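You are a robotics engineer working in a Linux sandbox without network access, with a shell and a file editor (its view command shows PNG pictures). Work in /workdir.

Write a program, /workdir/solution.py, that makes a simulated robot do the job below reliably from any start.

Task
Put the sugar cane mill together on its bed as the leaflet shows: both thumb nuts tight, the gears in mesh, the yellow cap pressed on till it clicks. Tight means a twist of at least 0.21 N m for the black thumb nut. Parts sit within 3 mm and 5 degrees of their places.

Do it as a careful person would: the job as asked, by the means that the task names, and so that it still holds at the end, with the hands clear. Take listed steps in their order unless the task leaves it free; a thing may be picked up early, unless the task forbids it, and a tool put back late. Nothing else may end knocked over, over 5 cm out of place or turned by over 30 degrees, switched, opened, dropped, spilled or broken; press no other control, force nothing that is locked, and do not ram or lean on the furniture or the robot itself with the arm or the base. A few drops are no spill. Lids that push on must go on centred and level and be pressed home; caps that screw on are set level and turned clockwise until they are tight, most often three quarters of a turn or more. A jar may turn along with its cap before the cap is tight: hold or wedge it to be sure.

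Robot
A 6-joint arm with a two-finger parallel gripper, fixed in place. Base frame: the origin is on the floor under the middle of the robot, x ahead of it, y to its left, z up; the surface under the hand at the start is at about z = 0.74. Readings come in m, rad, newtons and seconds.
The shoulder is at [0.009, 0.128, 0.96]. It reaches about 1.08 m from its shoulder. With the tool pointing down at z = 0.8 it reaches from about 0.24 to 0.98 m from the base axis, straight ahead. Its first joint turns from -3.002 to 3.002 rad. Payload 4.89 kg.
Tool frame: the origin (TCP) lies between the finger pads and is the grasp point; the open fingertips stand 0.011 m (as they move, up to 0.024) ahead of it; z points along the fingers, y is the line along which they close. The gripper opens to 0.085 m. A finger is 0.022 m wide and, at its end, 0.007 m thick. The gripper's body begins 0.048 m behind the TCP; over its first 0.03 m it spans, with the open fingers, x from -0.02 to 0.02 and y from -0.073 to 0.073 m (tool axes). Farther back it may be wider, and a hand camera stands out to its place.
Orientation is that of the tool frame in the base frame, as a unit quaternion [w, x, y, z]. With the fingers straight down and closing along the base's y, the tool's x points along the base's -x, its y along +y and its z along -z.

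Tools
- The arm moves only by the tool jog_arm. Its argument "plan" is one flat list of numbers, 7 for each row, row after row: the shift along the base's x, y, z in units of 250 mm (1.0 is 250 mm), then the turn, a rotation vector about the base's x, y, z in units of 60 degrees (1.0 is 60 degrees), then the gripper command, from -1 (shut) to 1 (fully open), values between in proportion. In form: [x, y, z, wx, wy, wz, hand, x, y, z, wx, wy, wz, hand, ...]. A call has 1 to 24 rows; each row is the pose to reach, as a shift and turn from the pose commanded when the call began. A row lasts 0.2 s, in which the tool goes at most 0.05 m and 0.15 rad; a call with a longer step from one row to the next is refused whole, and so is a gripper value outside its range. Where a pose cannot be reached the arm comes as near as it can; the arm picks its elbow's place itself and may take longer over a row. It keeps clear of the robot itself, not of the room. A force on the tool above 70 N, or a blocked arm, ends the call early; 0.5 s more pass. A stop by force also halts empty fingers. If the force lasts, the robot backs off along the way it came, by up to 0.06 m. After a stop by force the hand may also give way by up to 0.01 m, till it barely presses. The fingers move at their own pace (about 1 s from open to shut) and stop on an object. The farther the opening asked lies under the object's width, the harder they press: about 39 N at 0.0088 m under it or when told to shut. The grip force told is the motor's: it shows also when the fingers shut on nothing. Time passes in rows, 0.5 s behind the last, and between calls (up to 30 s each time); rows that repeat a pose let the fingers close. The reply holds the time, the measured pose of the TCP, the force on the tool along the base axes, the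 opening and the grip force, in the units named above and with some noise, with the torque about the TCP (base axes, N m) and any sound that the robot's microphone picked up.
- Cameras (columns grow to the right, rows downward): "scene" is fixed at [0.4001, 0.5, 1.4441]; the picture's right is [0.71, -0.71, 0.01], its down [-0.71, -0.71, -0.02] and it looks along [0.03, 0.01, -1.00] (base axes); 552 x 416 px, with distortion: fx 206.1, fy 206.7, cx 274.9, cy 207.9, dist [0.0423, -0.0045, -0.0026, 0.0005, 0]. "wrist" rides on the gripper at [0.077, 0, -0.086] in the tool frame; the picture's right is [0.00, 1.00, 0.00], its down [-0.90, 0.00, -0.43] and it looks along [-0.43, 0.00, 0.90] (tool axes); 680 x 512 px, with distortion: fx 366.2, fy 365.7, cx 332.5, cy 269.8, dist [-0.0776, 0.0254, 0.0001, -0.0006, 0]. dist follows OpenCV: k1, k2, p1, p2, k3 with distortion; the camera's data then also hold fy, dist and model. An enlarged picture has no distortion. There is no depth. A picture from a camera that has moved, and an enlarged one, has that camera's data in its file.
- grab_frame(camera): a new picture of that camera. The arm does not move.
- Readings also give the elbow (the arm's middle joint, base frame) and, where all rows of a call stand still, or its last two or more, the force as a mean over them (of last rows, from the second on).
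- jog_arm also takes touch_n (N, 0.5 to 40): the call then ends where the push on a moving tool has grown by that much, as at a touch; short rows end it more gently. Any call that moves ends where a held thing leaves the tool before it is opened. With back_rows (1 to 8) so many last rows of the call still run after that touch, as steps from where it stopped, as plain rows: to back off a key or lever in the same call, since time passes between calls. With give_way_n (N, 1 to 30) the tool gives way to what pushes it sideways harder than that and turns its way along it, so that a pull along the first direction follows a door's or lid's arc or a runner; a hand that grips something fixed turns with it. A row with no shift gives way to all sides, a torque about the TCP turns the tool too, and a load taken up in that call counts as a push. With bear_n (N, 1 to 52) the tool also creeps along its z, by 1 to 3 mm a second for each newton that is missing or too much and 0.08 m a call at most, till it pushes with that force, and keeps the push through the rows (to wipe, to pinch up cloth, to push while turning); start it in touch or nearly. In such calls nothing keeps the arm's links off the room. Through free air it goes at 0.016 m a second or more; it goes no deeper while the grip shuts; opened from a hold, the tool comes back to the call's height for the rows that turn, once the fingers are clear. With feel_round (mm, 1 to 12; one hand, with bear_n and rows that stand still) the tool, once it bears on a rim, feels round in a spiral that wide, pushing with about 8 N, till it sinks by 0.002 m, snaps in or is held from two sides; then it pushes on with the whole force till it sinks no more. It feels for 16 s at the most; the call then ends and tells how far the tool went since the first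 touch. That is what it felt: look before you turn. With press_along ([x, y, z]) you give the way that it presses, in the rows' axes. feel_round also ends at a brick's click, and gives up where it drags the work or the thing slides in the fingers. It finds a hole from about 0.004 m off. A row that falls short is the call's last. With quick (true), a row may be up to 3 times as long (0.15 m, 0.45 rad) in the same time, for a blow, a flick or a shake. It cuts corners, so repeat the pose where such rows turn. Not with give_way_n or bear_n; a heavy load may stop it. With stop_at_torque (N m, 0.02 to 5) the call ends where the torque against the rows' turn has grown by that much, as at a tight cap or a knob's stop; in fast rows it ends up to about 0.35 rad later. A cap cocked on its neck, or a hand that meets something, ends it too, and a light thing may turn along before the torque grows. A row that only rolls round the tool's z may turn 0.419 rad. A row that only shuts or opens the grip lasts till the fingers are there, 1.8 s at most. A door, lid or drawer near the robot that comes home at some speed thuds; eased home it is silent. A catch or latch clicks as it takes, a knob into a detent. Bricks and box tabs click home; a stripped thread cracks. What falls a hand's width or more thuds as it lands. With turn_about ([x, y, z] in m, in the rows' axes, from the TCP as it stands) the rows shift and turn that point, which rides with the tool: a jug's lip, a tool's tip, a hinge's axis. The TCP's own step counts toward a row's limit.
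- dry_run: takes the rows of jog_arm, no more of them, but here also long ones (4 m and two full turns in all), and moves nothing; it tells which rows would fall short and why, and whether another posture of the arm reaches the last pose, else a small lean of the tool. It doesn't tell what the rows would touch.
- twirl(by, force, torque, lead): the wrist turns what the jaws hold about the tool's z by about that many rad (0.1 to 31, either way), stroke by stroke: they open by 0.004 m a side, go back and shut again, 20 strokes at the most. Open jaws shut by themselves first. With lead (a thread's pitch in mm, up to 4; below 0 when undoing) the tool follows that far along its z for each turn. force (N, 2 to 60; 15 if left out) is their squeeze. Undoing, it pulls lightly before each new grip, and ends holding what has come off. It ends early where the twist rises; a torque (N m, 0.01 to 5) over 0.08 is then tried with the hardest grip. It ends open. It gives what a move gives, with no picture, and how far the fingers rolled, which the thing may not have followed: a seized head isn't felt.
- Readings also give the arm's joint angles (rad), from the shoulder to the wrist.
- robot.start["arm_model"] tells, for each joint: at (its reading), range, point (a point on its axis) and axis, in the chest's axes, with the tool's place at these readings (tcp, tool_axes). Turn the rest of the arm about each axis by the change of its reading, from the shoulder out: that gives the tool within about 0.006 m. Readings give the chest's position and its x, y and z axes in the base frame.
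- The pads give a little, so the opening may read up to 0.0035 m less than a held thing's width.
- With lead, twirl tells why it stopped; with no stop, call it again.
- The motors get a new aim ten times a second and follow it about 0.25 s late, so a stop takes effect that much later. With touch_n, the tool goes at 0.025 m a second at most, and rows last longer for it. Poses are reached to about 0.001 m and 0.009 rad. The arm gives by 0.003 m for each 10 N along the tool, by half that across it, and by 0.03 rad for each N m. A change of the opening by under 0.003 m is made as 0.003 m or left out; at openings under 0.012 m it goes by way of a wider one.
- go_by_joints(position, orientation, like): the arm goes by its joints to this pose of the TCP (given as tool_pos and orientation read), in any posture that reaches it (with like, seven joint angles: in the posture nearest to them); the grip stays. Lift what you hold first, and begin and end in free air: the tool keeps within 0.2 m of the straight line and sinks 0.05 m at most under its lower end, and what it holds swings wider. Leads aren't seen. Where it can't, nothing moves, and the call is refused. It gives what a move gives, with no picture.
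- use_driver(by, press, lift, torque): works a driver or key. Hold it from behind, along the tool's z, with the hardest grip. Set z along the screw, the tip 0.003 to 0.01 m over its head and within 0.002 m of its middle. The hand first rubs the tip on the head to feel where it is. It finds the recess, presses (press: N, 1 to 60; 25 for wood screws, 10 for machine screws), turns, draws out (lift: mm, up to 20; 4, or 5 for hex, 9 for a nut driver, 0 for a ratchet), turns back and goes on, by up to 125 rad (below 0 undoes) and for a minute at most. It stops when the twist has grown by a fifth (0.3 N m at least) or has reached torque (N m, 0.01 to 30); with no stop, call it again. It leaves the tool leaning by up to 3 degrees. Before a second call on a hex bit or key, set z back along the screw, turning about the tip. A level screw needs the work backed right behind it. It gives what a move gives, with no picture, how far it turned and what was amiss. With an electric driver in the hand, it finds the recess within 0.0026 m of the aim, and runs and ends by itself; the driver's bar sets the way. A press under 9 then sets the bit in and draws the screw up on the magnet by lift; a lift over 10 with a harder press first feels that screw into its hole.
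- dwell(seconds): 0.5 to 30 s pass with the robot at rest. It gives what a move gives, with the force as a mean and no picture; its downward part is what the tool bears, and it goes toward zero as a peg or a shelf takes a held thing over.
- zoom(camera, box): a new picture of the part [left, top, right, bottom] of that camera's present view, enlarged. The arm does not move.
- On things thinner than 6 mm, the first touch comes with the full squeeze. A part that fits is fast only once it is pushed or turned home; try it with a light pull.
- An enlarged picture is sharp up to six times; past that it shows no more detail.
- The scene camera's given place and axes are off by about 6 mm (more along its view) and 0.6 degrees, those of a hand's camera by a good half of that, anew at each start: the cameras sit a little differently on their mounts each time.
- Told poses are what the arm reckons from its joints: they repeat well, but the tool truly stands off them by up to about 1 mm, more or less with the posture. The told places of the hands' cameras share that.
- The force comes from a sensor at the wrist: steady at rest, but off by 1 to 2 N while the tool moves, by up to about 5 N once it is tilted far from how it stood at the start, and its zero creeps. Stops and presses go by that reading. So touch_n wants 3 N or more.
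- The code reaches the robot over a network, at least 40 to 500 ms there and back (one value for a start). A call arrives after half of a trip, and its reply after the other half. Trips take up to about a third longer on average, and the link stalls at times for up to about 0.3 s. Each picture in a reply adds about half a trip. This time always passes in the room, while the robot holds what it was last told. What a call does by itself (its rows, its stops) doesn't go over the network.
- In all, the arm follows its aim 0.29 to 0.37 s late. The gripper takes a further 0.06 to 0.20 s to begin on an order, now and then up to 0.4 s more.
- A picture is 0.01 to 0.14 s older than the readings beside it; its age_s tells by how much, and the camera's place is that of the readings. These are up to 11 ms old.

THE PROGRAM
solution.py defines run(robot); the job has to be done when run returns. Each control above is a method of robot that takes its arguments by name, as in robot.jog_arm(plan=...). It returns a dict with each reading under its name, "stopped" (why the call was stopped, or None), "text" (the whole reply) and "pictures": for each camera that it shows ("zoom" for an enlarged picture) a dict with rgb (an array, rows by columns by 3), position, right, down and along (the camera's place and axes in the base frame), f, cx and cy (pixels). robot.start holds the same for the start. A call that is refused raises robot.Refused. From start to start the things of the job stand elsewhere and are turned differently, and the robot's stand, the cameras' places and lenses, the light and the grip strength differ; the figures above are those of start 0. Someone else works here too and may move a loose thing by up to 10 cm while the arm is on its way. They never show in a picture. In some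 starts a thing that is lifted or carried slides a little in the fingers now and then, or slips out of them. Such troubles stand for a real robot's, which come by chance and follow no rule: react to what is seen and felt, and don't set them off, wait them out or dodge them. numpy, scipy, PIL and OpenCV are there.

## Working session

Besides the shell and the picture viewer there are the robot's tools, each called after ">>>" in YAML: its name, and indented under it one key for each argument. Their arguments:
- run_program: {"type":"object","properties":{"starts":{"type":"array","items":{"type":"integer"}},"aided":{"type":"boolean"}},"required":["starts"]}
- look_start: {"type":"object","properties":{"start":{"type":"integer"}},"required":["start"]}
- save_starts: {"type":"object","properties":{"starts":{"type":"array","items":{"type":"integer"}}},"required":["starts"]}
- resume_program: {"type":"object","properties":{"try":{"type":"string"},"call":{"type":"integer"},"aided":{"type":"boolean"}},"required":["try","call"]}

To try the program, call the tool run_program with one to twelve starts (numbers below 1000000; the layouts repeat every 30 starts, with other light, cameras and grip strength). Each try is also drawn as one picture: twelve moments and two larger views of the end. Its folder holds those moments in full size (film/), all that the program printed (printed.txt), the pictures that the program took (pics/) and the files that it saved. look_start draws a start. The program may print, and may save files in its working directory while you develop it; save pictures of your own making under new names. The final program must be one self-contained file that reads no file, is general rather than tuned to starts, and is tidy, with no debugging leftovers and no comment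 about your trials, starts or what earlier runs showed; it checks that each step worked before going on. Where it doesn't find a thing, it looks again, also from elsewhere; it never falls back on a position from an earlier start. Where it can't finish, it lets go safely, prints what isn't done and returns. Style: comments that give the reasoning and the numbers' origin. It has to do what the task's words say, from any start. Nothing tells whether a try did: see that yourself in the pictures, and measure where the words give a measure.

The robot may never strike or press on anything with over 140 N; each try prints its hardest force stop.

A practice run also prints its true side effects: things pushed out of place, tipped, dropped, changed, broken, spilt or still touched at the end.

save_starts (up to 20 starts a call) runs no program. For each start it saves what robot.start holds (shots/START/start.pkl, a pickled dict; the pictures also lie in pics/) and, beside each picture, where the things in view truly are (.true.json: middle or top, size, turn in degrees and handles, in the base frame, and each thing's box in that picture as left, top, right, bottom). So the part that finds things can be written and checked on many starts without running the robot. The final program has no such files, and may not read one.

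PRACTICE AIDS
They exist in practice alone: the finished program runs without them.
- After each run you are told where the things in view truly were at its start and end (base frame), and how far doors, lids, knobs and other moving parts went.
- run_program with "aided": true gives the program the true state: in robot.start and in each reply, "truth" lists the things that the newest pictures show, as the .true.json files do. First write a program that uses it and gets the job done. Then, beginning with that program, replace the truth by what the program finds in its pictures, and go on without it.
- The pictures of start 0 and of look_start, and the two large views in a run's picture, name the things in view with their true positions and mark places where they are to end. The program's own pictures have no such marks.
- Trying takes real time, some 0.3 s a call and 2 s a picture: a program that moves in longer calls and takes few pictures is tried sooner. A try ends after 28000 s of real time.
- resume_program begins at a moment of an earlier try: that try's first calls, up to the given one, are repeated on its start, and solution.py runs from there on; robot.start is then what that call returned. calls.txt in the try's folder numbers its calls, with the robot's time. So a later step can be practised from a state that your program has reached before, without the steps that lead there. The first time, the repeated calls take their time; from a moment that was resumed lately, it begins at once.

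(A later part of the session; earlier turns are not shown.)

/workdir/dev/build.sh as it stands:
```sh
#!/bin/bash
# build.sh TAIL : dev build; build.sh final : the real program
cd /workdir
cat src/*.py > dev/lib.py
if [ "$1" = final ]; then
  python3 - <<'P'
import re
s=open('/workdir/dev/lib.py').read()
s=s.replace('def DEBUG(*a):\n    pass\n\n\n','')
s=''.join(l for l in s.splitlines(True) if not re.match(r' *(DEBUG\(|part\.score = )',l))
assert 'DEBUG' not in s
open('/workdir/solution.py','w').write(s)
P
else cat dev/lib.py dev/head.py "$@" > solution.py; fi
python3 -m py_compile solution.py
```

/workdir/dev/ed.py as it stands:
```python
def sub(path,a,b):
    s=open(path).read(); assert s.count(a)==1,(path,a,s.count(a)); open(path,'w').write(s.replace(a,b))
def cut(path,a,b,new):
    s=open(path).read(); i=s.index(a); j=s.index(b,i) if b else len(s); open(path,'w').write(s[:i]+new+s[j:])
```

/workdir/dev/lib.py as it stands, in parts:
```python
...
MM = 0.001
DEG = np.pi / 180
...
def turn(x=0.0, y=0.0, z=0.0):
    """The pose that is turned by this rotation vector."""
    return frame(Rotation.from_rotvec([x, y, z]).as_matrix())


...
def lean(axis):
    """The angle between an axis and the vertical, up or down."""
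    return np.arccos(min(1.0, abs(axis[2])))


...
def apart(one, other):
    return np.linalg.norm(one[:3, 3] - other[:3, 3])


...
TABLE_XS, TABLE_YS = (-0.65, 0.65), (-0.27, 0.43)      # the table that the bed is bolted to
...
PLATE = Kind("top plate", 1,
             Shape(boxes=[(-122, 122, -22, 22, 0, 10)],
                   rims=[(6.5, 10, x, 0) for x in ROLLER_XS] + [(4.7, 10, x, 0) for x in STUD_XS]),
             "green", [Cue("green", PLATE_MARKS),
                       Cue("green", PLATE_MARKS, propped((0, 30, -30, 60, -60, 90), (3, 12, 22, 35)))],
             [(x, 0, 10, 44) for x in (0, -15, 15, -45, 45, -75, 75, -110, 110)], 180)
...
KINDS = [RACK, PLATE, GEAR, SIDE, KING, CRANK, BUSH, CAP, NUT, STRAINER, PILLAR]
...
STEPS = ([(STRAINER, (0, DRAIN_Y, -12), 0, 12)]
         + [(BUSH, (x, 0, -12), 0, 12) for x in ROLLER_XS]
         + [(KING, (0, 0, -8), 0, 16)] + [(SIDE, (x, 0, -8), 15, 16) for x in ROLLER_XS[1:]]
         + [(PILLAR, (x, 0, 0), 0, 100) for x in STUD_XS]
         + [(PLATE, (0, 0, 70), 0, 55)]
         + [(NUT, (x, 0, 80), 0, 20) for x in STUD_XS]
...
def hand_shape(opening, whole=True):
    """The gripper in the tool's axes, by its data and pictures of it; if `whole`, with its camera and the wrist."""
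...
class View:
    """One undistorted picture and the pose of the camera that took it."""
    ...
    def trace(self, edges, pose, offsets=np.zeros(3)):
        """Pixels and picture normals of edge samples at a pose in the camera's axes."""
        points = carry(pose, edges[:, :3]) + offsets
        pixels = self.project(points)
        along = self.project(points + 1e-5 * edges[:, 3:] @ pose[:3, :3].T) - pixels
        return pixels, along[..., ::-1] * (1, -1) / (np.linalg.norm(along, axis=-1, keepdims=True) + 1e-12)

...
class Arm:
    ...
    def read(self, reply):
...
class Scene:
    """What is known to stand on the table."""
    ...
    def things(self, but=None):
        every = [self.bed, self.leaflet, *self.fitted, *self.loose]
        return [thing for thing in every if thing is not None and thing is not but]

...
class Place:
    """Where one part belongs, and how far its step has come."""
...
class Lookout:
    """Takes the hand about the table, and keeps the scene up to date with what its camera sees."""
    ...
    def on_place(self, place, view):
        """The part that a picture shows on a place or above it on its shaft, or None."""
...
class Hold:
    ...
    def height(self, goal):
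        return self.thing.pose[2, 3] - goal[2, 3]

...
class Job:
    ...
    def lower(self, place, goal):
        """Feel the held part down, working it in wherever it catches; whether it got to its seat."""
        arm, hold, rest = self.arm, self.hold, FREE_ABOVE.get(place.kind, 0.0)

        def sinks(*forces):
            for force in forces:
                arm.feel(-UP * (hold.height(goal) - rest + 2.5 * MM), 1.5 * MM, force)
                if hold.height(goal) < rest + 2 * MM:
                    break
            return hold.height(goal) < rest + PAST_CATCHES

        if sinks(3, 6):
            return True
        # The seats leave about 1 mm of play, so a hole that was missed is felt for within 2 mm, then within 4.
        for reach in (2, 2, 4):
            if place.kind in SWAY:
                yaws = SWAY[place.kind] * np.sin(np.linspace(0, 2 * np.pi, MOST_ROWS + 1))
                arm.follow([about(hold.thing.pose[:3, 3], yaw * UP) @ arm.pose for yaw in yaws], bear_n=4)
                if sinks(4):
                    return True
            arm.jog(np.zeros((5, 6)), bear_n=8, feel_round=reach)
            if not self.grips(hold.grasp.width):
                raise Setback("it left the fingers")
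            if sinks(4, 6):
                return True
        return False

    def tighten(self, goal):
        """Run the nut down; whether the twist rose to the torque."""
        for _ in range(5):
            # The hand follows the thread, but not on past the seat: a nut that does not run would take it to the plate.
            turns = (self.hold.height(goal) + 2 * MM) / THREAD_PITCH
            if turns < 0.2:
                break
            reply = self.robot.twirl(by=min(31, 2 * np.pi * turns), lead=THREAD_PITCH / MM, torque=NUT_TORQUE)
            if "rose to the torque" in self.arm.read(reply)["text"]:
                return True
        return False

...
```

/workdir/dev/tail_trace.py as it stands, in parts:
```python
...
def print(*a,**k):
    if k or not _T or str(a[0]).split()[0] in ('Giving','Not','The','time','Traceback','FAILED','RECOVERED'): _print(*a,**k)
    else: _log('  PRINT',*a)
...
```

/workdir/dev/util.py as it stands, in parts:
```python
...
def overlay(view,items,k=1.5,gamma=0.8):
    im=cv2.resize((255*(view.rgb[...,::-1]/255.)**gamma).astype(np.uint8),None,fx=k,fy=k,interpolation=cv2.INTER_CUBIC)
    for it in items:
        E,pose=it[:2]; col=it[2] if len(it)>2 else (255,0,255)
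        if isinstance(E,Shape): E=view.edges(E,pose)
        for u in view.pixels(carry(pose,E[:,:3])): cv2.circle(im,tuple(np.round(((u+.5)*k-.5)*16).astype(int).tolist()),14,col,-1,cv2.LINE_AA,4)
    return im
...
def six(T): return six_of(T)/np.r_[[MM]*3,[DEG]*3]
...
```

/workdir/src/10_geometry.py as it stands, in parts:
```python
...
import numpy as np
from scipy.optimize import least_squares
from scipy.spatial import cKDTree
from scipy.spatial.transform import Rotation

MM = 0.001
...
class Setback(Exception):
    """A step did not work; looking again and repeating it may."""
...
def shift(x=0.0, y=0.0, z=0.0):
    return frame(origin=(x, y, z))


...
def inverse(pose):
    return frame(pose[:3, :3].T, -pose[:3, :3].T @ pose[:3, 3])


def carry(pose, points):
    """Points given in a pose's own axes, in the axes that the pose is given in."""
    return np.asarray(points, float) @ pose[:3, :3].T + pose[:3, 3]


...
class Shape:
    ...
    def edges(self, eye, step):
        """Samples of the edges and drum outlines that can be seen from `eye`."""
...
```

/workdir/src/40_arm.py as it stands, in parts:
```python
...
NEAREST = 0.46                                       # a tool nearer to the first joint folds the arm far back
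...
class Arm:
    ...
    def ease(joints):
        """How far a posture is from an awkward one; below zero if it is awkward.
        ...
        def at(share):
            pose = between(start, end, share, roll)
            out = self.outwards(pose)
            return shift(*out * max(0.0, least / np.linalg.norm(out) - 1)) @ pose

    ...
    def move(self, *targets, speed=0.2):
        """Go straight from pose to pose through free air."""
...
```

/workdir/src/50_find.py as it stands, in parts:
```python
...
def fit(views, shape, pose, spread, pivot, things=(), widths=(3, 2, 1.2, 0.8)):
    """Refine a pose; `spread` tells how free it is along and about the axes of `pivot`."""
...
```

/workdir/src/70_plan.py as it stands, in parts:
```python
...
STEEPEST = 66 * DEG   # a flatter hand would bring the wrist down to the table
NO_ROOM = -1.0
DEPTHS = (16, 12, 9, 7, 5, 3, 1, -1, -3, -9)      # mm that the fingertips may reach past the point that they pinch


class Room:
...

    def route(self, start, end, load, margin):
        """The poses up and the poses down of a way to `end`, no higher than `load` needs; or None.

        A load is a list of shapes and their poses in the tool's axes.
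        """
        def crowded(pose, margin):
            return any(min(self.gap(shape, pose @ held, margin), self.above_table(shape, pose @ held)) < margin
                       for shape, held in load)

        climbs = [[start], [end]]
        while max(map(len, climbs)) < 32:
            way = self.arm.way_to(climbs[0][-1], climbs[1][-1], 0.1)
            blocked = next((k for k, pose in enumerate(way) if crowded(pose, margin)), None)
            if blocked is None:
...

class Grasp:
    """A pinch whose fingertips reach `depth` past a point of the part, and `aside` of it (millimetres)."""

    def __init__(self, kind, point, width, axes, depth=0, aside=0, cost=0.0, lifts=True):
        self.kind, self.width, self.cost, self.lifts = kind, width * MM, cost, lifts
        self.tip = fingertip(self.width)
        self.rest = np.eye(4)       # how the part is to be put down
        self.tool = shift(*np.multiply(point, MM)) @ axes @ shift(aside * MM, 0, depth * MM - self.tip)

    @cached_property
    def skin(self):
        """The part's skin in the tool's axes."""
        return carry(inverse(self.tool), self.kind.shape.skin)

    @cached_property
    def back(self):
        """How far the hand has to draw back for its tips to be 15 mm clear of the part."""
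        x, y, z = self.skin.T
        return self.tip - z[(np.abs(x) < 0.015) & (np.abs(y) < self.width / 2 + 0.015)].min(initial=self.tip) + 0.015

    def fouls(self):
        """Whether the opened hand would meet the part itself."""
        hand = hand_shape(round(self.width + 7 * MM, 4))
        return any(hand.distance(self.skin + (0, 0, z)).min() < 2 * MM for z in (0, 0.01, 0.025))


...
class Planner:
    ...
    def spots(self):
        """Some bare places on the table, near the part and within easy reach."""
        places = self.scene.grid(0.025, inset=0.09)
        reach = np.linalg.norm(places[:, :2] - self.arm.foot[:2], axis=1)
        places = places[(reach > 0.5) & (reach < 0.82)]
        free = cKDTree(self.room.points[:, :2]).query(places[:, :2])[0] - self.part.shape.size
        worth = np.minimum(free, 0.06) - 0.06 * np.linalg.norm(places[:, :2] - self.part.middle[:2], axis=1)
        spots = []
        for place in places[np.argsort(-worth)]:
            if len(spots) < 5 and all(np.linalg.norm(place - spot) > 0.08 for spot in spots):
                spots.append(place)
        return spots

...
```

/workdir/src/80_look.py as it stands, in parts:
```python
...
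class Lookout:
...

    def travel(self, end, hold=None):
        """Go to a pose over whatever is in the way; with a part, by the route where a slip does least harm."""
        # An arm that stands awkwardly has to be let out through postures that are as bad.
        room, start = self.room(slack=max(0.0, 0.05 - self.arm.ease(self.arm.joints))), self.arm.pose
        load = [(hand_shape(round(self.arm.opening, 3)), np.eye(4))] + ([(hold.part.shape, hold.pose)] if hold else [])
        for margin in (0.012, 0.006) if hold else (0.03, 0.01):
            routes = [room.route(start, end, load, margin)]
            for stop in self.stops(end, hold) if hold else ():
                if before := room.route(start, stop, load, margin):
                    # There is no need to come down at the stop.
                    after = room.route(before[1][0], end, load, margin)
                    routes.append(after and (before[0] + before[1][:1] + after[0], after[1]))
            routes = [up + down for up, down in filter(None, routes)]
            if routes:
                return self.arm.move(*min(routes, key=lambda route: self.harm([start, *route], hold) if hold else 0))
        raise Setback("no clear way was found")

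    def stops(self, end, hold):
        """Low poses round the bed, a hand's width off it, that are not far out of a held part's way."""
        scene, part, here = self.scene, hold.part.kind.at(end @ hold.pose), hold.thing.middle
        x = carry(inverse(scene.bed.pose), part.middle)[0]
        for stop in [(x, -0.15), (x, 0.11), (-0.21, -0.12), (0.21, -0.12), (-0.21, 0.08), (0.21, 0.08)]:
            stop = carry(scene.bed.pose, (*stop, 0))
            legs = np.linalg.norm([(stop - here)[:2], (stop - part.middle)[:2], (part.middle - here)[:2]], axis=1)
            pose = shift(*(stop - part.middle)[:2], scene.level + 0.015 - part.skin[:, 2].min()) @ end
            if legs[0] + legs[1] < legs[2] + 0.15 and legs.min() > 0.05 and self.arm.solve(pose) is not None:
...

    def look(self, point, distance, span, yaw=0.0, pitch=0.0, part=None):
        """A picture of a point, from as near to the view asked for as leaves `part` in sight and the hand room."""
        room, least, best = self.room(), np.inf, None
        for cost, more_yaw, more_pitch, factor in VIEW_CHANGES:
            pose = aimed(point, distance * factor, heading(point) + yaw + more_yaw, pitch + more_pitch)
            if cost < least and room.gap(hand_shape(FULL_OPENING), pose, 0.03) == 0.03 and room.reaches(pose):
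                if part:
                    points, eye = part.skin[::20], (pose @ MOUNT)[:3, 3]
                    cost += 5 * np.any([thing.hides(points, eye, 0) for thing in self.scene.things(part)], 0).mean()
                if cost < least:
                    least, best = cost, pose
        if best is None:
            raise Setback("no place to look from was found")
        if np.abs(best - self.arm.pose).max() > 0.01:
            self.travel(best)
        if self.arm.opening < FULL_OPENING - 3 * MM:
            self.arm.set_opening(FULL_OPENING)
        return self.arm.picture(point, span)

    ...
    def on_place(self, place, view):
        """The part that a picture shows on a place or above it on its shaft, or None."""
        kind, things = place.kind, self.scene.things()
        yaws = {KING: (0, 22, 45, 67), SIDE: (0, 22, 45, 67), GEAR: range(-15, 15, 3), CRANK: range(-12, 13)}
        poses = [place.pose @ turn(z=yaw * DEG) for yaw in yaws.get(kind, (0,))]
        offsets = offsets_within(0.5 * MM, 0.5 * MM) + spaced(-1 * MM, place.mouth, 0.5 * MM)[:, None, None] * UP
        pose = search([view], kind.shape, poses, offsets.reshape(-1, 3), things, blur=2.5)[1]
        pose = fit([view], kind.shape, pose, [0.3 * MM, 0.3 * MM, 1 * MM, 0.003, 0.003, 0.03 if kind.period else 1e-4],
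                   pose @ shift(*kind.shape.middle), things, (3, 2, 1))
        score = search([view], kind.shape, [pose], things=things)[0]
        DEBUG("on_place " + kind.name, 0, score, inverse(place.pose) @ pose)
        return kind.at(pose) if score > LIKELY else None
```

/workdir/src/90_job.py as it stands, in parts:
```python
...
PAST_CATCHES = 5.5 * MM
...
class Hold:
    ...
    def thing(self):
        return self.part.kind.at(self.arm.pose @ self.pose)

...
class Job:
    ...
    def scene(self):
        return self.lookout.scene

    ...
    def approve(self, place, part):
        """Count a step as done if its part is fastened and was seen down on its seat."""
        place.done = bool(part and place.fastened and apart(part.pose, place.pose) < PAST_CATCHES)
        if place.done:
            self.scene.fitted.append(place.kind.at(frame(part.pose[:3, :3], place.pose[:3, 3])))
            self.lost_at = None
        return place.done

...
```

```bash
cd /workdir && cat > /tmp/e2.py <<'E'
import sys; sys.path.insert(0,'/workdir/dev')
from ed import *
G='/workdir/src/10_geometry.py'; P='/workdir/src/70_plan.py'; L='/workdir/src/80_look.py'; J='/workdir/src/90_job.py'
sub(G,'''from scipy.optimize import least_squares
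from scipy.spatial import cKDTree
from scipy.spatial.transform import Rotation
''','''from scipy.ndimage import grey_dilation
from scipy.optimize import least_squares
from scipy.sparse import csr_matrix
from scipy.sparse.csgraph import dijkstra
from scipy.spatial import cKDTree
from scipy.spatial.transform import Rotation
''')
sub(P,'''    def route(self, start, end, load, margin):
        """The poses up and the poses down of a way to `end`, no higher than `load` needs; or None.

        A load is a list of shapes and their poses in the tool's axes.
        """
''','''    def route(self, start, stops, load, margin):
        """The poses of a way over some stops to the last of them, or None.

        A load is a list of shapes and their poses in the tool's axes.
        """
        poses = [start]
        for stop in stops:
            leg = self.leg(poses[-1], stop, load, margin)
            if leg is None:
                return None
            up, down = leg
            poses += up + (down if stop is stops[-1] else down[:1])
        return poses

    def leg(self, start, end, load, margin):
        """The poses up and the poses down of a way to `end`, no higher than `load` needs; or None."""
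''')
sub(P,'''class Grasp:
''','''def relief(points, sizes, floor):
    """The greatest height of the points in each cell of a grid that begins at the origin."""
    heights, cells = np.full(sizes, floor), np.round(points[:, :2] / CELL).astype(int)
    within = ((cells >= 0) & (cells < sizes)).all(1)
    np.maximum.at(heights, tuple(cells[within].T), points[within, 2])
    return heights


def bends(path):
    """The points between a path's ends that straight lines need in order to keep within a cell of it."""
    line = path[-1] - path[0]
    off = np.linalg.norm(np.cross(path - path[0], line), axis=1)
    k = off.argmax()
    return [] if off[k] <= CELL * np.linalg.norm(line) else [*bends(path[:k + 1]), path[k], *bends(path[k:])]


class Chart:
    """The table in cells, for carrying a part as one does a slippery thing: low, and away from the edges."""

    def __init__(self, scene, foot):
        self.axes = scene.table.pose @ shift(TABLE_XS[0], TABLE_YS[0])
        sizes = np.round(np.ptp([TABLE_XS, TABLE_YS], axis=1) / CELL).astype(int) + 1
        cells = np.indices(sizes).reshape(2, -1).T
        self.places, self.tree = cells * CELL, cKDTree(cells * CELL)
        self.reach = np.linalg.norm(self.places - carry(inverse(self.axes), foot)[:2], axis=1)
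        pairs = self.tree.query_pairs(2.3 * CELL, output_type="ndarray")
        self.links = a, b = tuple(np.r_[pairs, pairs[:, ::-1]].T)
        tops = relief(carry(inverse(self.axes), np.vstack([thing.skin for thing in scene.things()])), sizes, 0.0)
        self.tops = grey_dilation(tops, 5)      # each thing with a margin of two cells
        # How far a part must roll to be off the table or out of reach; what it has to climb counts threefold.
        lost = ((cells == 0) | (cells == sizes - 1)).any(1) | (self.reach > 1.1)
        rolls = np.linalg.norm(self.places[a] - self.places[b], axis=1) + 3 * np.maximum(tops.flat[a] - tops.flat[b], 0)
        self.inland = dijkstra(csr_matrix((rolls, self.links)), indices=np.flatnonzero(lost), min_only=True)

    def risks(self, points):
        """How bad a slip would be with a part's middle at these points, given in the chart's axes.

        A part scatters about as far as it falls. It may lodge in what stands below, or far worse, be lost.
        """
        cell, scatter = self.tree.query(points[:, :2])[1], points[:, 2] + 0.03
        return scatter * (1 + 25 * self.tops.flat[cell]) + 8 * np.exp(-self.inland[cell] / scatter)

    def harm(self, corners):
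        """The risks summed along straight lines through some points."""
        corners = carry(inverse(self.axes), corners)
        points = np.vstack([np.linspace(a, b, 20) for a, b in zip(corners, corners[1:])])
        return self.risks(points[1:]) @ np.linalg.norm(np.diff(points, axis=0), axis=1)

    def way(self, start, end, load):
        """The bends of the least harmful way for a part's middle; `load` are the points that go with it, from there."""
        underside = relief((14 * CELL, 14 * CELL, 0) - load @ self.axes[:3, :3], (29, 29), -1.0)
        points = np.c_[self.places, grey_dilation(self.tops, structure=underside).ravel() + 0.014]
        # An upright hand reaches out 0.9 m.
        risks = self.risks(points) + 5 * ((self.reach < NEAREST) | (self.reach > 0.89))
        a, b = self.links
        costs = (risks[a] + risks[b]) * np.linalg.norm(points[a] - points[b], axis=1)
        *path, goal = self.tree.query(carry(inverse(self.axes), [start, end])[:, :2])[1]
        onwards = dijkstra(csr_matrix((costs, self.links)), indices=goal, return_predecessors=True)[1]
        while path[-1] != goal:
            path.append(onwards[path[-1]])
        return [carry(self.axes, point) for point in bends(points[path])]


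class Grasp:
''')
sub(P,'''NO_ROOM = -1.0
''','''NO_ROOM = -1.0
CELL = 0.01           # of the chart on which ways are sought
''')
cut(L,'    def travel(self, end, hold=None):','    def look(self','''    def travel(self, end, hold=None):
        """Go to a pose over whatever is in the way; with a part, by the route where a slip does least harm."""
        arm, stops, harm = self.arm, [], len
        # An arm that stands awkwardly has to be let out through postures that are as bad.
        room = self.room(slack=max(0.0, 0.05 - arm.ease(arm.joints)))
        load = [(hand_shape(round(arm.opening, 3)), np.eye(4))]
        if hold:
            load.append((hold.part.shape, hold.pose))
            chart, middle = Chart(self.scene, arm.foot), carry(hold.pose, hold.part.shape.middle)
            goal = carry(end, middle)
            points = np.vstack([carry(end @ pose, shape.skin) for shape, pose in load]) - goal
            stops = [shift(*bend - goal) @ end for bend in chart.way(carry(arm.pose, middle), goal, points)]
            stops = list(filter(room.reaches, stops))

            def harm(route):
                return chart.harm([carry(pose, middle) for pose in route])

        for margin in (0.012, 0.006) if hold else (0.03, 0.01):
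            # The hand turns on the first leg, which the chart knows nothing of, so a longer first leg may be better.
            routes = [room.route(arm.pose, [*stops[k:], end], load, margin) for k in range(len(stops) + 1)]
            if any(routes):
                return arm.move(*min(filter(None, routes), key=harm)[1:])
        raise Setback("no clear way was found")

''')
E
cd dev && for s in 3 13; do python3 t_plan.py $s > /tmp/old_$s.txt; cp /tmp/p$s.png /tmp/old_p$s.png; done; tail -n 3 /tmp/old_*.txt; cd .. && python3 /tmp/e2.py && dev/build.sh dev/tail_trace.py && cd dev && python3 t_plan.py 3 13
```

```text
==> /tmp/old_13.txt <==
crank: fitted
cap: fitted
   total 60 routing 33

==> /tmp/old_3.txt <==
crank: fitted
cap: fitted
   total 24 routing 21
== start 3
strainer: fitted
bush: fitted
bush: fitted
bush: fitted
king roller: fitted
side roller: fitted
side roller: fitted
pillar: fitted
pillar: fitted
top plate: fitted
thumb nut: fitted
thumb nut: fitted
gear: fitted
gear: fitted
gear: fitted
crank: fitted
cap: fitted
   total 106 routing 103
== start 13
strainer: fitted
bush: fitted
bush: fitted
    stage bush worth 4.5 lean 30->30 w 28 slide 0 [65, 63, 59, 44, 45]
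bush: fitted
    stage king roller worth 5.3 lean 20->20 w 46 slide 0 [109, 122, 134, 100]
king roller: fitted
side roller: fitted
side roller: fitted
pillar: fitted
    stage pillar worth 4.5 lean 30->30 w 22 slide 0 [69, 79, 79, 91, 59, 60]
pillar: fitted
top plate: fitted
thumb nut: fitted
thumb nut: fitted
gear: fitted
gear: fitted
gear: fitted
crank: fitted
cap: fitted
   total 110 routing 82
```

```bash
cd /workdir && python3 -c "
import cv2,numpy as np
cv2.imwrite('/tmp/a.png',np.vstack([cv2.imread('/tmp/old_p3.png'),cv2.imread('/tmp/p3.png')]))"
```

```text
(no output)
```

View /tmp/a.png

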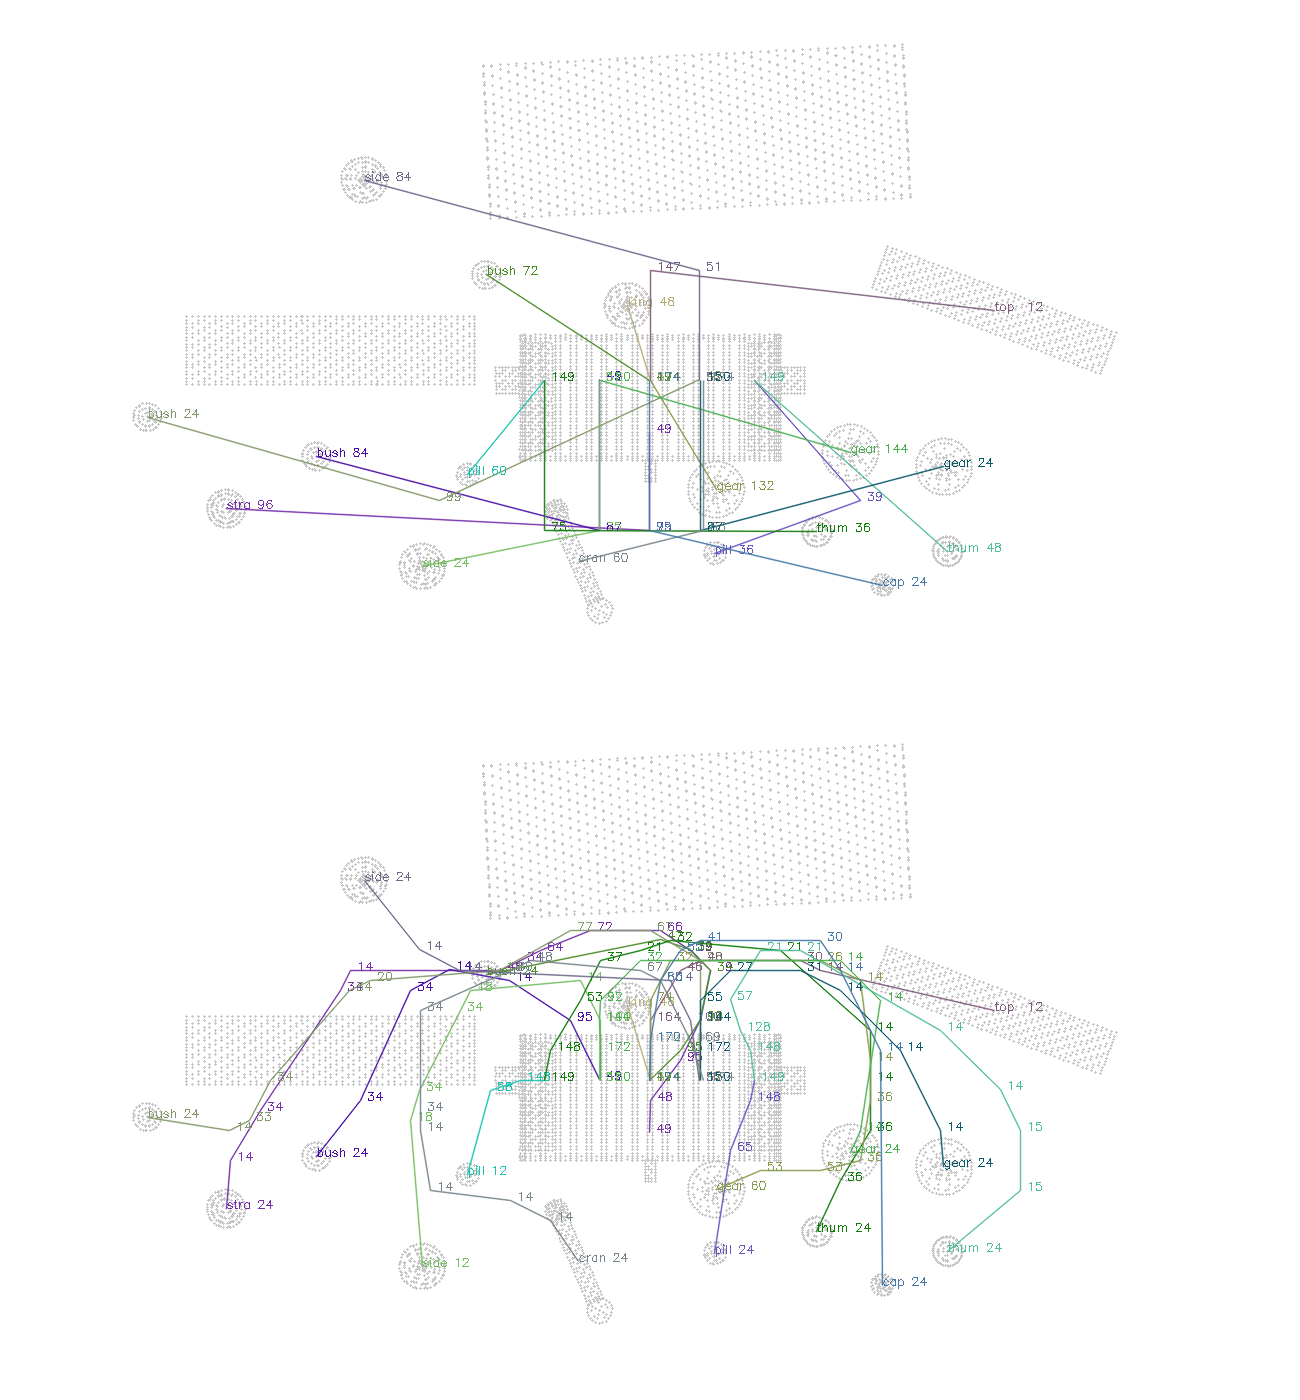

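```bash
cd /workdir && cat > /tmp/e3.py <<'E'
import sys; sys.path.insert(0,'/workdir/dev')
from ed import *
P='/workdir/src/70_plan.py'; L='/workdir/src/80_look.py'; J='/workdir/src/90_job.py'
cut(P,'''        """How bad a slip would be''','    def harm(','''        """How bad a slip would be with a part's middle at these points, given in the chart's axes.

        Any slip is a nuisance, and more so over tall things that the part may lodge in. Far worse, it may bounce
        and roll about as far as it fell, and a third of all directions lead to the nearest edge.
        """
        cell, fall = self.tree.query(points[:, :2])[1], points[:, 2]
        return 1 + 30 * self.tops.flat[cell] + 33 * fall ** 2 / (fall ** 2 + self.inland[cell] ** 2)

''')
sub(P,'risks = self.risks(points) + 5 * (','risks = self.risks(points) + 20 * (')
sub(P,'''keep within a cell of it."""''','''keep within 15 mm of it."""''')
sub(P,'off[k] <= CELL * np','off[k] <= 0.015 * np')
sub(L,'''            routes = [room.route(arm.pose, [*stops[k:], end], load, margin) for k in range(len(stops) + 1)]
''','''            skips = {min(k, len(stops)) for k in (0, 1, 2, 99)}
            routes = [room.route(arm.pose, [*stops[k:], end], load, margin) for k in skips]
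''')
# seating
sub(L,'''        poses = [place.pose @ turn(z=yaw * DEG) for yaw in yaws.get(kind, (0,))]
''','''        # The plate may hang on a roller's neck at one end and be down at the other.
        tilts = range(-4, 5) if kind is PLATE else (0,)
        poses = [place.pose @ turn(y=tilt * DEG, z=yaw * DEG) for yaw in yaws.get(kind, (0,)) for tilt in tilts]
''')
sub(L,'''        pose = fit([view], kind.shape, pose, [0.3 * MM, 0.3 * MM, 1 * MM, 0.003, 0.003, 0.03 if kind.period else 1e-4],
                   pose @ shift(*kind.shape.middle), things, (3, 2, 1))
''','''        spread = [0.3 * MM, 0.3 * MM, 1 * MM, 0.003, 0.003 * len(tilts), 0.03 if kind.period else 1e-4]
        pose = fit([view], kind.shape, pose, spread, pose @ shift(*kind.shape.middle), things, (3, 2, 1))
''')
sub(J,'''        place.done = bool(part and place.fastened and apart(part.pose, place.pose) < PAST_CATCHES)
''','''        place.done = bool(part and place.fastened and PAST_CATCHES >
                          apart(part.pose, place.pose) + lean(part.pose[:3, 2]) * part.shape.size)
''')
E
python3 /tmp/e3.py && dev/build.sh dev/tail_trace.py && cd dev && (python3 t_plan.py 3 | tail -1 & python3 t_plan.py 13 | tail -1; wait) && python3 -c "
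import cv2,numpy as np
cv2.imwrite('/tmp/a.png',np.vstack([cv2.imread('/tmp/p3.png')[100:650],cv2.imread('/tmp/p13.png')[100:650]]))"
```

```text
   total 38 routing 35
   total 65 routing 37
```

View /tmp/a.png

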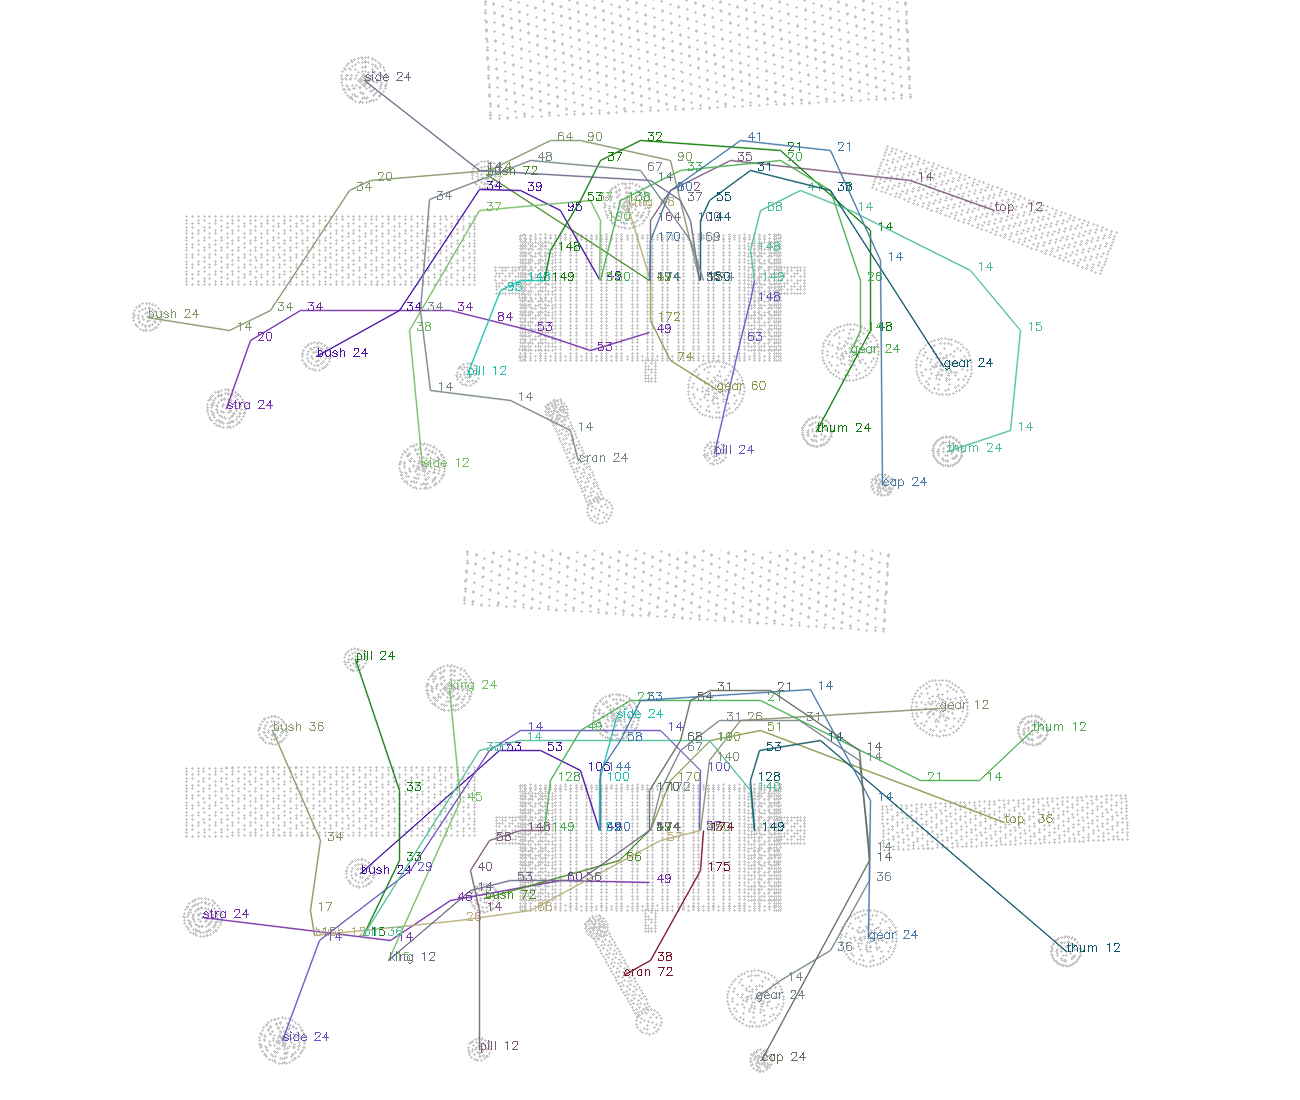

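```bash
cd /workdir && cat > /tmp/e4.py <<'E'
import sys; sys.path.insert(0,'/workdir/dev')
from ed import *
J='/workdir/src/90_job.py'
sub(J,'''FREE_ABOVE.get(place.kind, 0.0)

''','''FREE_ABOVE.get(place.kind, 0.0)
        # The plate can tip between the pads, so that its middle is only 5 mm up while one end is caught.
        near = 2.5 * MM if place.kind is PLATE else PAST_CATCHES

''')
sub(J,'''            return hold.height(goal) < rest + PAST_CATCHES
''','''            return hold.height(goal) < rest + near
''')
sub(J,'''            if sinks(4, 6):
                return True
        return False
''','''            if sinks(4, 6):
                return True
        return hold.height(goal) < rest + PAST_CATCHES
''')
sub(J,'''            if "rose to the torque" in self.arm.read(reply)["text"]:
                return True
''','''            if self.arm.read(reply)["stopped"]:
                return "rose to the torque" in reply["stopped"]
''')
E
python3 /tmp/e4.py && dev/build.sh dev/tail_trace.py && cat > dev/t_plate.py <<'E'
from util import *
import lib,re,os
lib.DEBUG=lambda n,t,s,p:print('    ',n,round(s,2),six(p),end='')
for run in sys.argv[1:]:
    T=open(run+'/trace.txt').read()
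    calls=[int(c) for c in re.findall(r'\[ *(\d+) +\d+\] +on_place top plate',T)]
    if not calls: continue
    L=load(os.path.abspath(run),False)
    print(run,[ (i,L[i][2]['stopped'],re.findall('stopped.*',L[i][2]['text'])) for i in range(len(L)) if L[i][0]=='twirl'][:4])
    for c in calls:
        n=max(k for k in (int(re.findall(r'state_(\d+)',f)[0]) for f in glob.glob(run+'/state_*.pkl')) if k<c)
        d=pickle.load(open(f'{run}/state_{n}.pkl','rb')); sc=Scene(d['B']); sc.fitted=[KINDS[k].at(p) for k,p in d['parts'][1]]
        pic=L[c][2]['pictures']['zoom']; pic['rgb']=cv2.imdecode(pic['rgb'],1); v=View(pic,d['M'],0.085)
        lk=Lookout(None); lk.scene=sc; place=Place(d['B'],*STEPS[9]); part=lk.on_place(place,v)
        print('  rise',round((apart(part.pose,place.pose)+lean(part.pose[:3,2])*part.shape.size)*1e3,1))
        if '43' in run: cv2.imwrite('/tmp/a.png',overlay(v,[(part.shape,part.pose)]))
E
cd dev && python3 t_plate.py ../runs/02[01]_* ../runs/01[89]_* 2>&1 | cut -c1-330
```

```text
../runs/020_start14 [(359, None, []), (360, None, []), (361, 'the twist at the wrist rose to the torque asked for', ['stopped: the twist at the wrist rose to the torque asked for']), (380, None, [])]
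     on_place top plate 0.74 [ 0.14 -0.08 -0.38 -0.    0.04 -0.35]  rise 0.5
../runs/020_start46 [(406, None, []), (407, None, []), (408, 'the twist at the wrist rose to the torque asked for', ['stopped: the twist at the wrist rose to the torque asked for']), (456, None, [])]
     on_place top plate 0.67 [ 0.27 -0.25  0.19  0.01 -0.33 -0.18]  rise 1.1
../runs/020_start5 [(400, None, []), (401, None, []), (402, 'the twist at the wrist rose to the torque asked for', ['stopped: the twist at the wrist rose to the torque asked for']), (451, None, [])]
     on_place top plate 0.67 [ 0.5  -0.45  0.32  0.    0.25  0.09]  rise 1.3
../runs/020_start9 [(427, None, []), (428, None, []), (429, 'the twist at the wrist rose to the torque asked for', ['stopped: the twist at the wrist rose to the torque asked for']), (466, None, [])]
     on_place top plate 0.72 [ 0.09  0.36 -0.13  0.01  0.25  0.2 ]  rise 0.9
../runs/021_start43 [(344, None, []), (345, 'the twist at the wrist rose to the torque asked for', ['stopped: the twist at the wrist rose to the torque asked for']), (365, None, []), (366, None, [])]
     on_place top plate 0.69 [ 0.03 -0.98  4.69  0.02 -2.48 -0.11]  rise 10.2
../runs/021_start45 [(287, None, []), (288, None, []), (289, 'the twist at the wrist rose to the torque asked for', ['stopped: the twist at the wrist rose to the torque asked for']), (308, None, [])]
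     on_place top plate 0.74 [ 0.16 -0.02 -0.2   0.   -0.09  0.11]  rise 0.4
../runs/021_start48 [(329, None, []), (330, None, []), (331, 'the twist at the wrist rose to the torque asked for', ['stopped: the twist at the wrist rose to the torque asked for']), (350, None, [])]
     on_place top plate 0.73 [ 0.45  0.15  0.38 -0.   -0.08 -0.05]  rise 0.8
../runs/018_start31 [(318, None, []), (319, None, []), (320, 'the twist at the wrist rose to the torque asked for', ['stopped: the twist at the wrist rose to the torque asked for']), (339, None, [])]
     on_place top plate 0.7 [ 0.12  0.51 -0.11 -0.    0.    0.11]  rise 0.5
../runs/018_start36 [(311, None, []), (312, None, []), (313, 'the twist at the wrist rose to the torque asked for', ['stopped: the twist at the wrist rose to the torque asked for']), (334, None, [])]
     on_place top plate 0.73 [ 0.09  0.25 -0.2  -0.01 -0.02 -0.31]  rise 0.4
../runs/019_start37 [(357, None, []), (358, None, []), (359, 'the twist at the wrist rose to the torque asked for', ['stopped: the twist at the wrist rose to the torque asked for']), (468, None, [])]
     on_place top plate 0.69 [ 0.36 -0.16 -0.5   0.01  0.06 -0.17]  rise 0.8
../runs/019_start41 [(433, None, []), (434, None, []), (435, 'the twist at the wrist rose to the torque asked for', ['stopped: the twist at the wrist rose to the torque asked for']), (486, None, [])]
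     on_place top plate 0.71 [-0.46 -0.45 -0.14  0.   -0.27  0.24]  rise 1.3
../runs/019_start42 [(403, None, []), (404, None, []), (405, 'the twist at the wrist rose to the torque asked for', ['stopped: the twist at the wrist rose to the torque asked for']), (474, None, [])]
     on_place top plate 0.72 [ 0.11 -0.84  0.22  0.01 -0.1  -0.04]  rise 1.1
```

```bash
cd /workdir && cat > /tmp/e5.py <<'E'
import sys; sys.path.insert(0,'/workdir/dev')
from ed import *
P='/workdir/src/70_plan.py'
sub(P,'''"""Some bare places on the table, near the part and within easy reach."""''','''"""Some bare places on the table: near the part, within easy reach and away from the front edge."""''')
sub(P,'''        worth = np.minimum(free, 0.06) - 0.06 * np.linalg.norm(places[:, :2] - self.part.middle[:2], axis=1)
''','''        worth = np.minimum(free, 0.06) - 0.06 * np.linalg.norm(places[:, :2] - self.part.middle[:2], axis=1)
        worth += 0.1 * np.minimum(carry(inverse(self.scene.bed.pose), places)[:, 1], 0)
''')
E
python3 /tmp/e5.py && dev/build.sh dev/tail_trace.py && cd dev && (timeout 400 python3 t_plan.py 0 4 19 > /tmp/pa.txt 2>&1 & timeout 400 python3 t_plan.py 10 16 15 > /tmp/pb.txt 2>&1; wait); grep -v ": fitted" /tmp/pa.txt /tmp/pb.txt | cut -c1-190; awk 'length>120' ../src/*.py | grep -v DEBUG
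```

```text
/tmp/pa.txt:== start 0
/tmp/pa.txt:    stage side roller worth 4.7 lean 5->40 w 46 slide 0 [94, 87, 71]
/tmp/pa.txt:    stage crank worth 5.2 lean 0->0 w 16 slide 50 [52, 81, 81, 50, 62, 64, 42, 43]
/tmp/pa.txt:    stage king roller worth 5.3 lean 20->20 w 46 slide 0 [133, 112, 100]
/tmp/pa.txt:    stage side roller worth 5.8 lean 10->10 w 46 slide 0 [94, 116, 128, 96]
/tmp/pa.txt:    stage thumb nut worth 5.3 lean 20->20 w 30 slide 0 [52, 43]
/tmp/pa.txt:   total 56 routing 33
/tmp/pa.txt:== start 4
/tmp/pa.txt:    stage crank worth -2.8 lean 30->30 w 22 slide 135 DRAG
/tmp/pa.txt:    stage cap worth 6.0 lean 0->0 w 22 slide 0 [75, 63, 56, 68, 42]
/tmp/pa.txt:    stage crank worth 5.5 lean 10->10 w 16 slide 0 [76, 109, 109, 82, 85, 55, 55, 43]
/tmp/pa.txt:    stage king roller worth 2.7 lean 50->40 w 46 slide 0 [62, 85]
/tmp/pa.txt:    stage side roller worth 5.8 lean 10->10 w 46 slide 0 [93, 96]
/tmp/pa.txt:    stage pillar worth 5.3 lean 20->20 w 22 slide 0 [94, 73, 61]
/tmp/pa.txt:    stage pillar worth 5.8 lean 10->10 w 22 slide 0 [97, 143, 83, 64]
/tmp/pa.txt:    stage top plate worth 4.5 lean 30->30 w 44 slide 0 [88, 100, 70, 64, 63, 87, 80, 84, 80, 41, 41, 41, 41, 41, 42]
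/tmp/pa.txt:   total 83 routing 42
/tmp/pa.txt:== start 19
/tmp/pa.txt:    stage crank worth 2.2 lean 0->0 w 22 slide 105 [98, 91, 91, 60, 71, 64, 53]
/tmp/pa.txt:    stage side roller worth 5.8 lean 10->10 w 46 slide 0 lying [64, 62, 62, 42, 43]
/tmp/pa.txt:    stage side roller worth 2.7 lean 50->40 w 46 slide 0 [50, 71]
/tmp/pa.txt:    stage side roller worth 5.3 lean 20->20 w 46 slide 0 [153, 165, 96]
/tmp/pa.txt:    stage pillar worth 5.8 lean 10->10 w 22 slide 0 [90, 92, 112, 112, 92, 93]
/tmp/pa.txt:    stage pillar worth 5.3 lean 20->20 w 22 slide 0 [94, 73, 61]
/tmp/pa.txt:   total 64 routing 39
/tmp/pb.txt:== start 10
/tmp/pb.txt:    stage crank worth 4.2 lean 0->0 w 16 slide 60 [52, 43]
/tmp/pb.txt:    stage side roller worth 2.7 lean 40->50 w 46 slide 0 [51, 82, 70]
/tmp/pb.txt:    stage side roller worth 5.3 lean 20->20 w 46 slide 0 [91, 94, 70]
/tmp/pb.txt:    stage top plate worth 3.4 lean 40->40 w 44 slide 0 [39, 53, 89, 65, 61, 61, 41, 42]
/tmp/pb.txt:   total 65 routing 46
/tmp/pb.txt:== start 16
/tmp/pb.txt:    stage strainer worth 3.1 lean 40->40 w 38 slide 0 [80, 46, 47]
/tmp/pb.txt:    stage king roller worth 4.1 lean 18->10 w 46 slide 0 lying [70, 67, 50]
/tmp/pb.txt:    stage king roller worth 2.7 lean 40->50 w 46 slide 0 [51, 96, 84]
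/tmp/pb.txt:    stage side roller worth 5.9 lean 5->10 w 46 slide 0 lying [60, 57, 69, 61, 42, 43]
/tmp/pb.txt:    stage side roller worth 2.7 lean 40->50 w 46 slide 0 [51, 70]
/tmp/pb.txt:    fit top plate worth 5.4 lean 0->0 w 44 slide 25 [48, 38, 126, 194, 198]
/tmp/pb.txt:   total 61 routing 39
/tmp/pb.txt:== start 15
/tmp/pb.txt:    stage bush worth 4.5 lean 30->30 w 28 slide 0 [89, 44, 76, 61, 45]
/tmp/pb.txt:   total 36 routing 30
```

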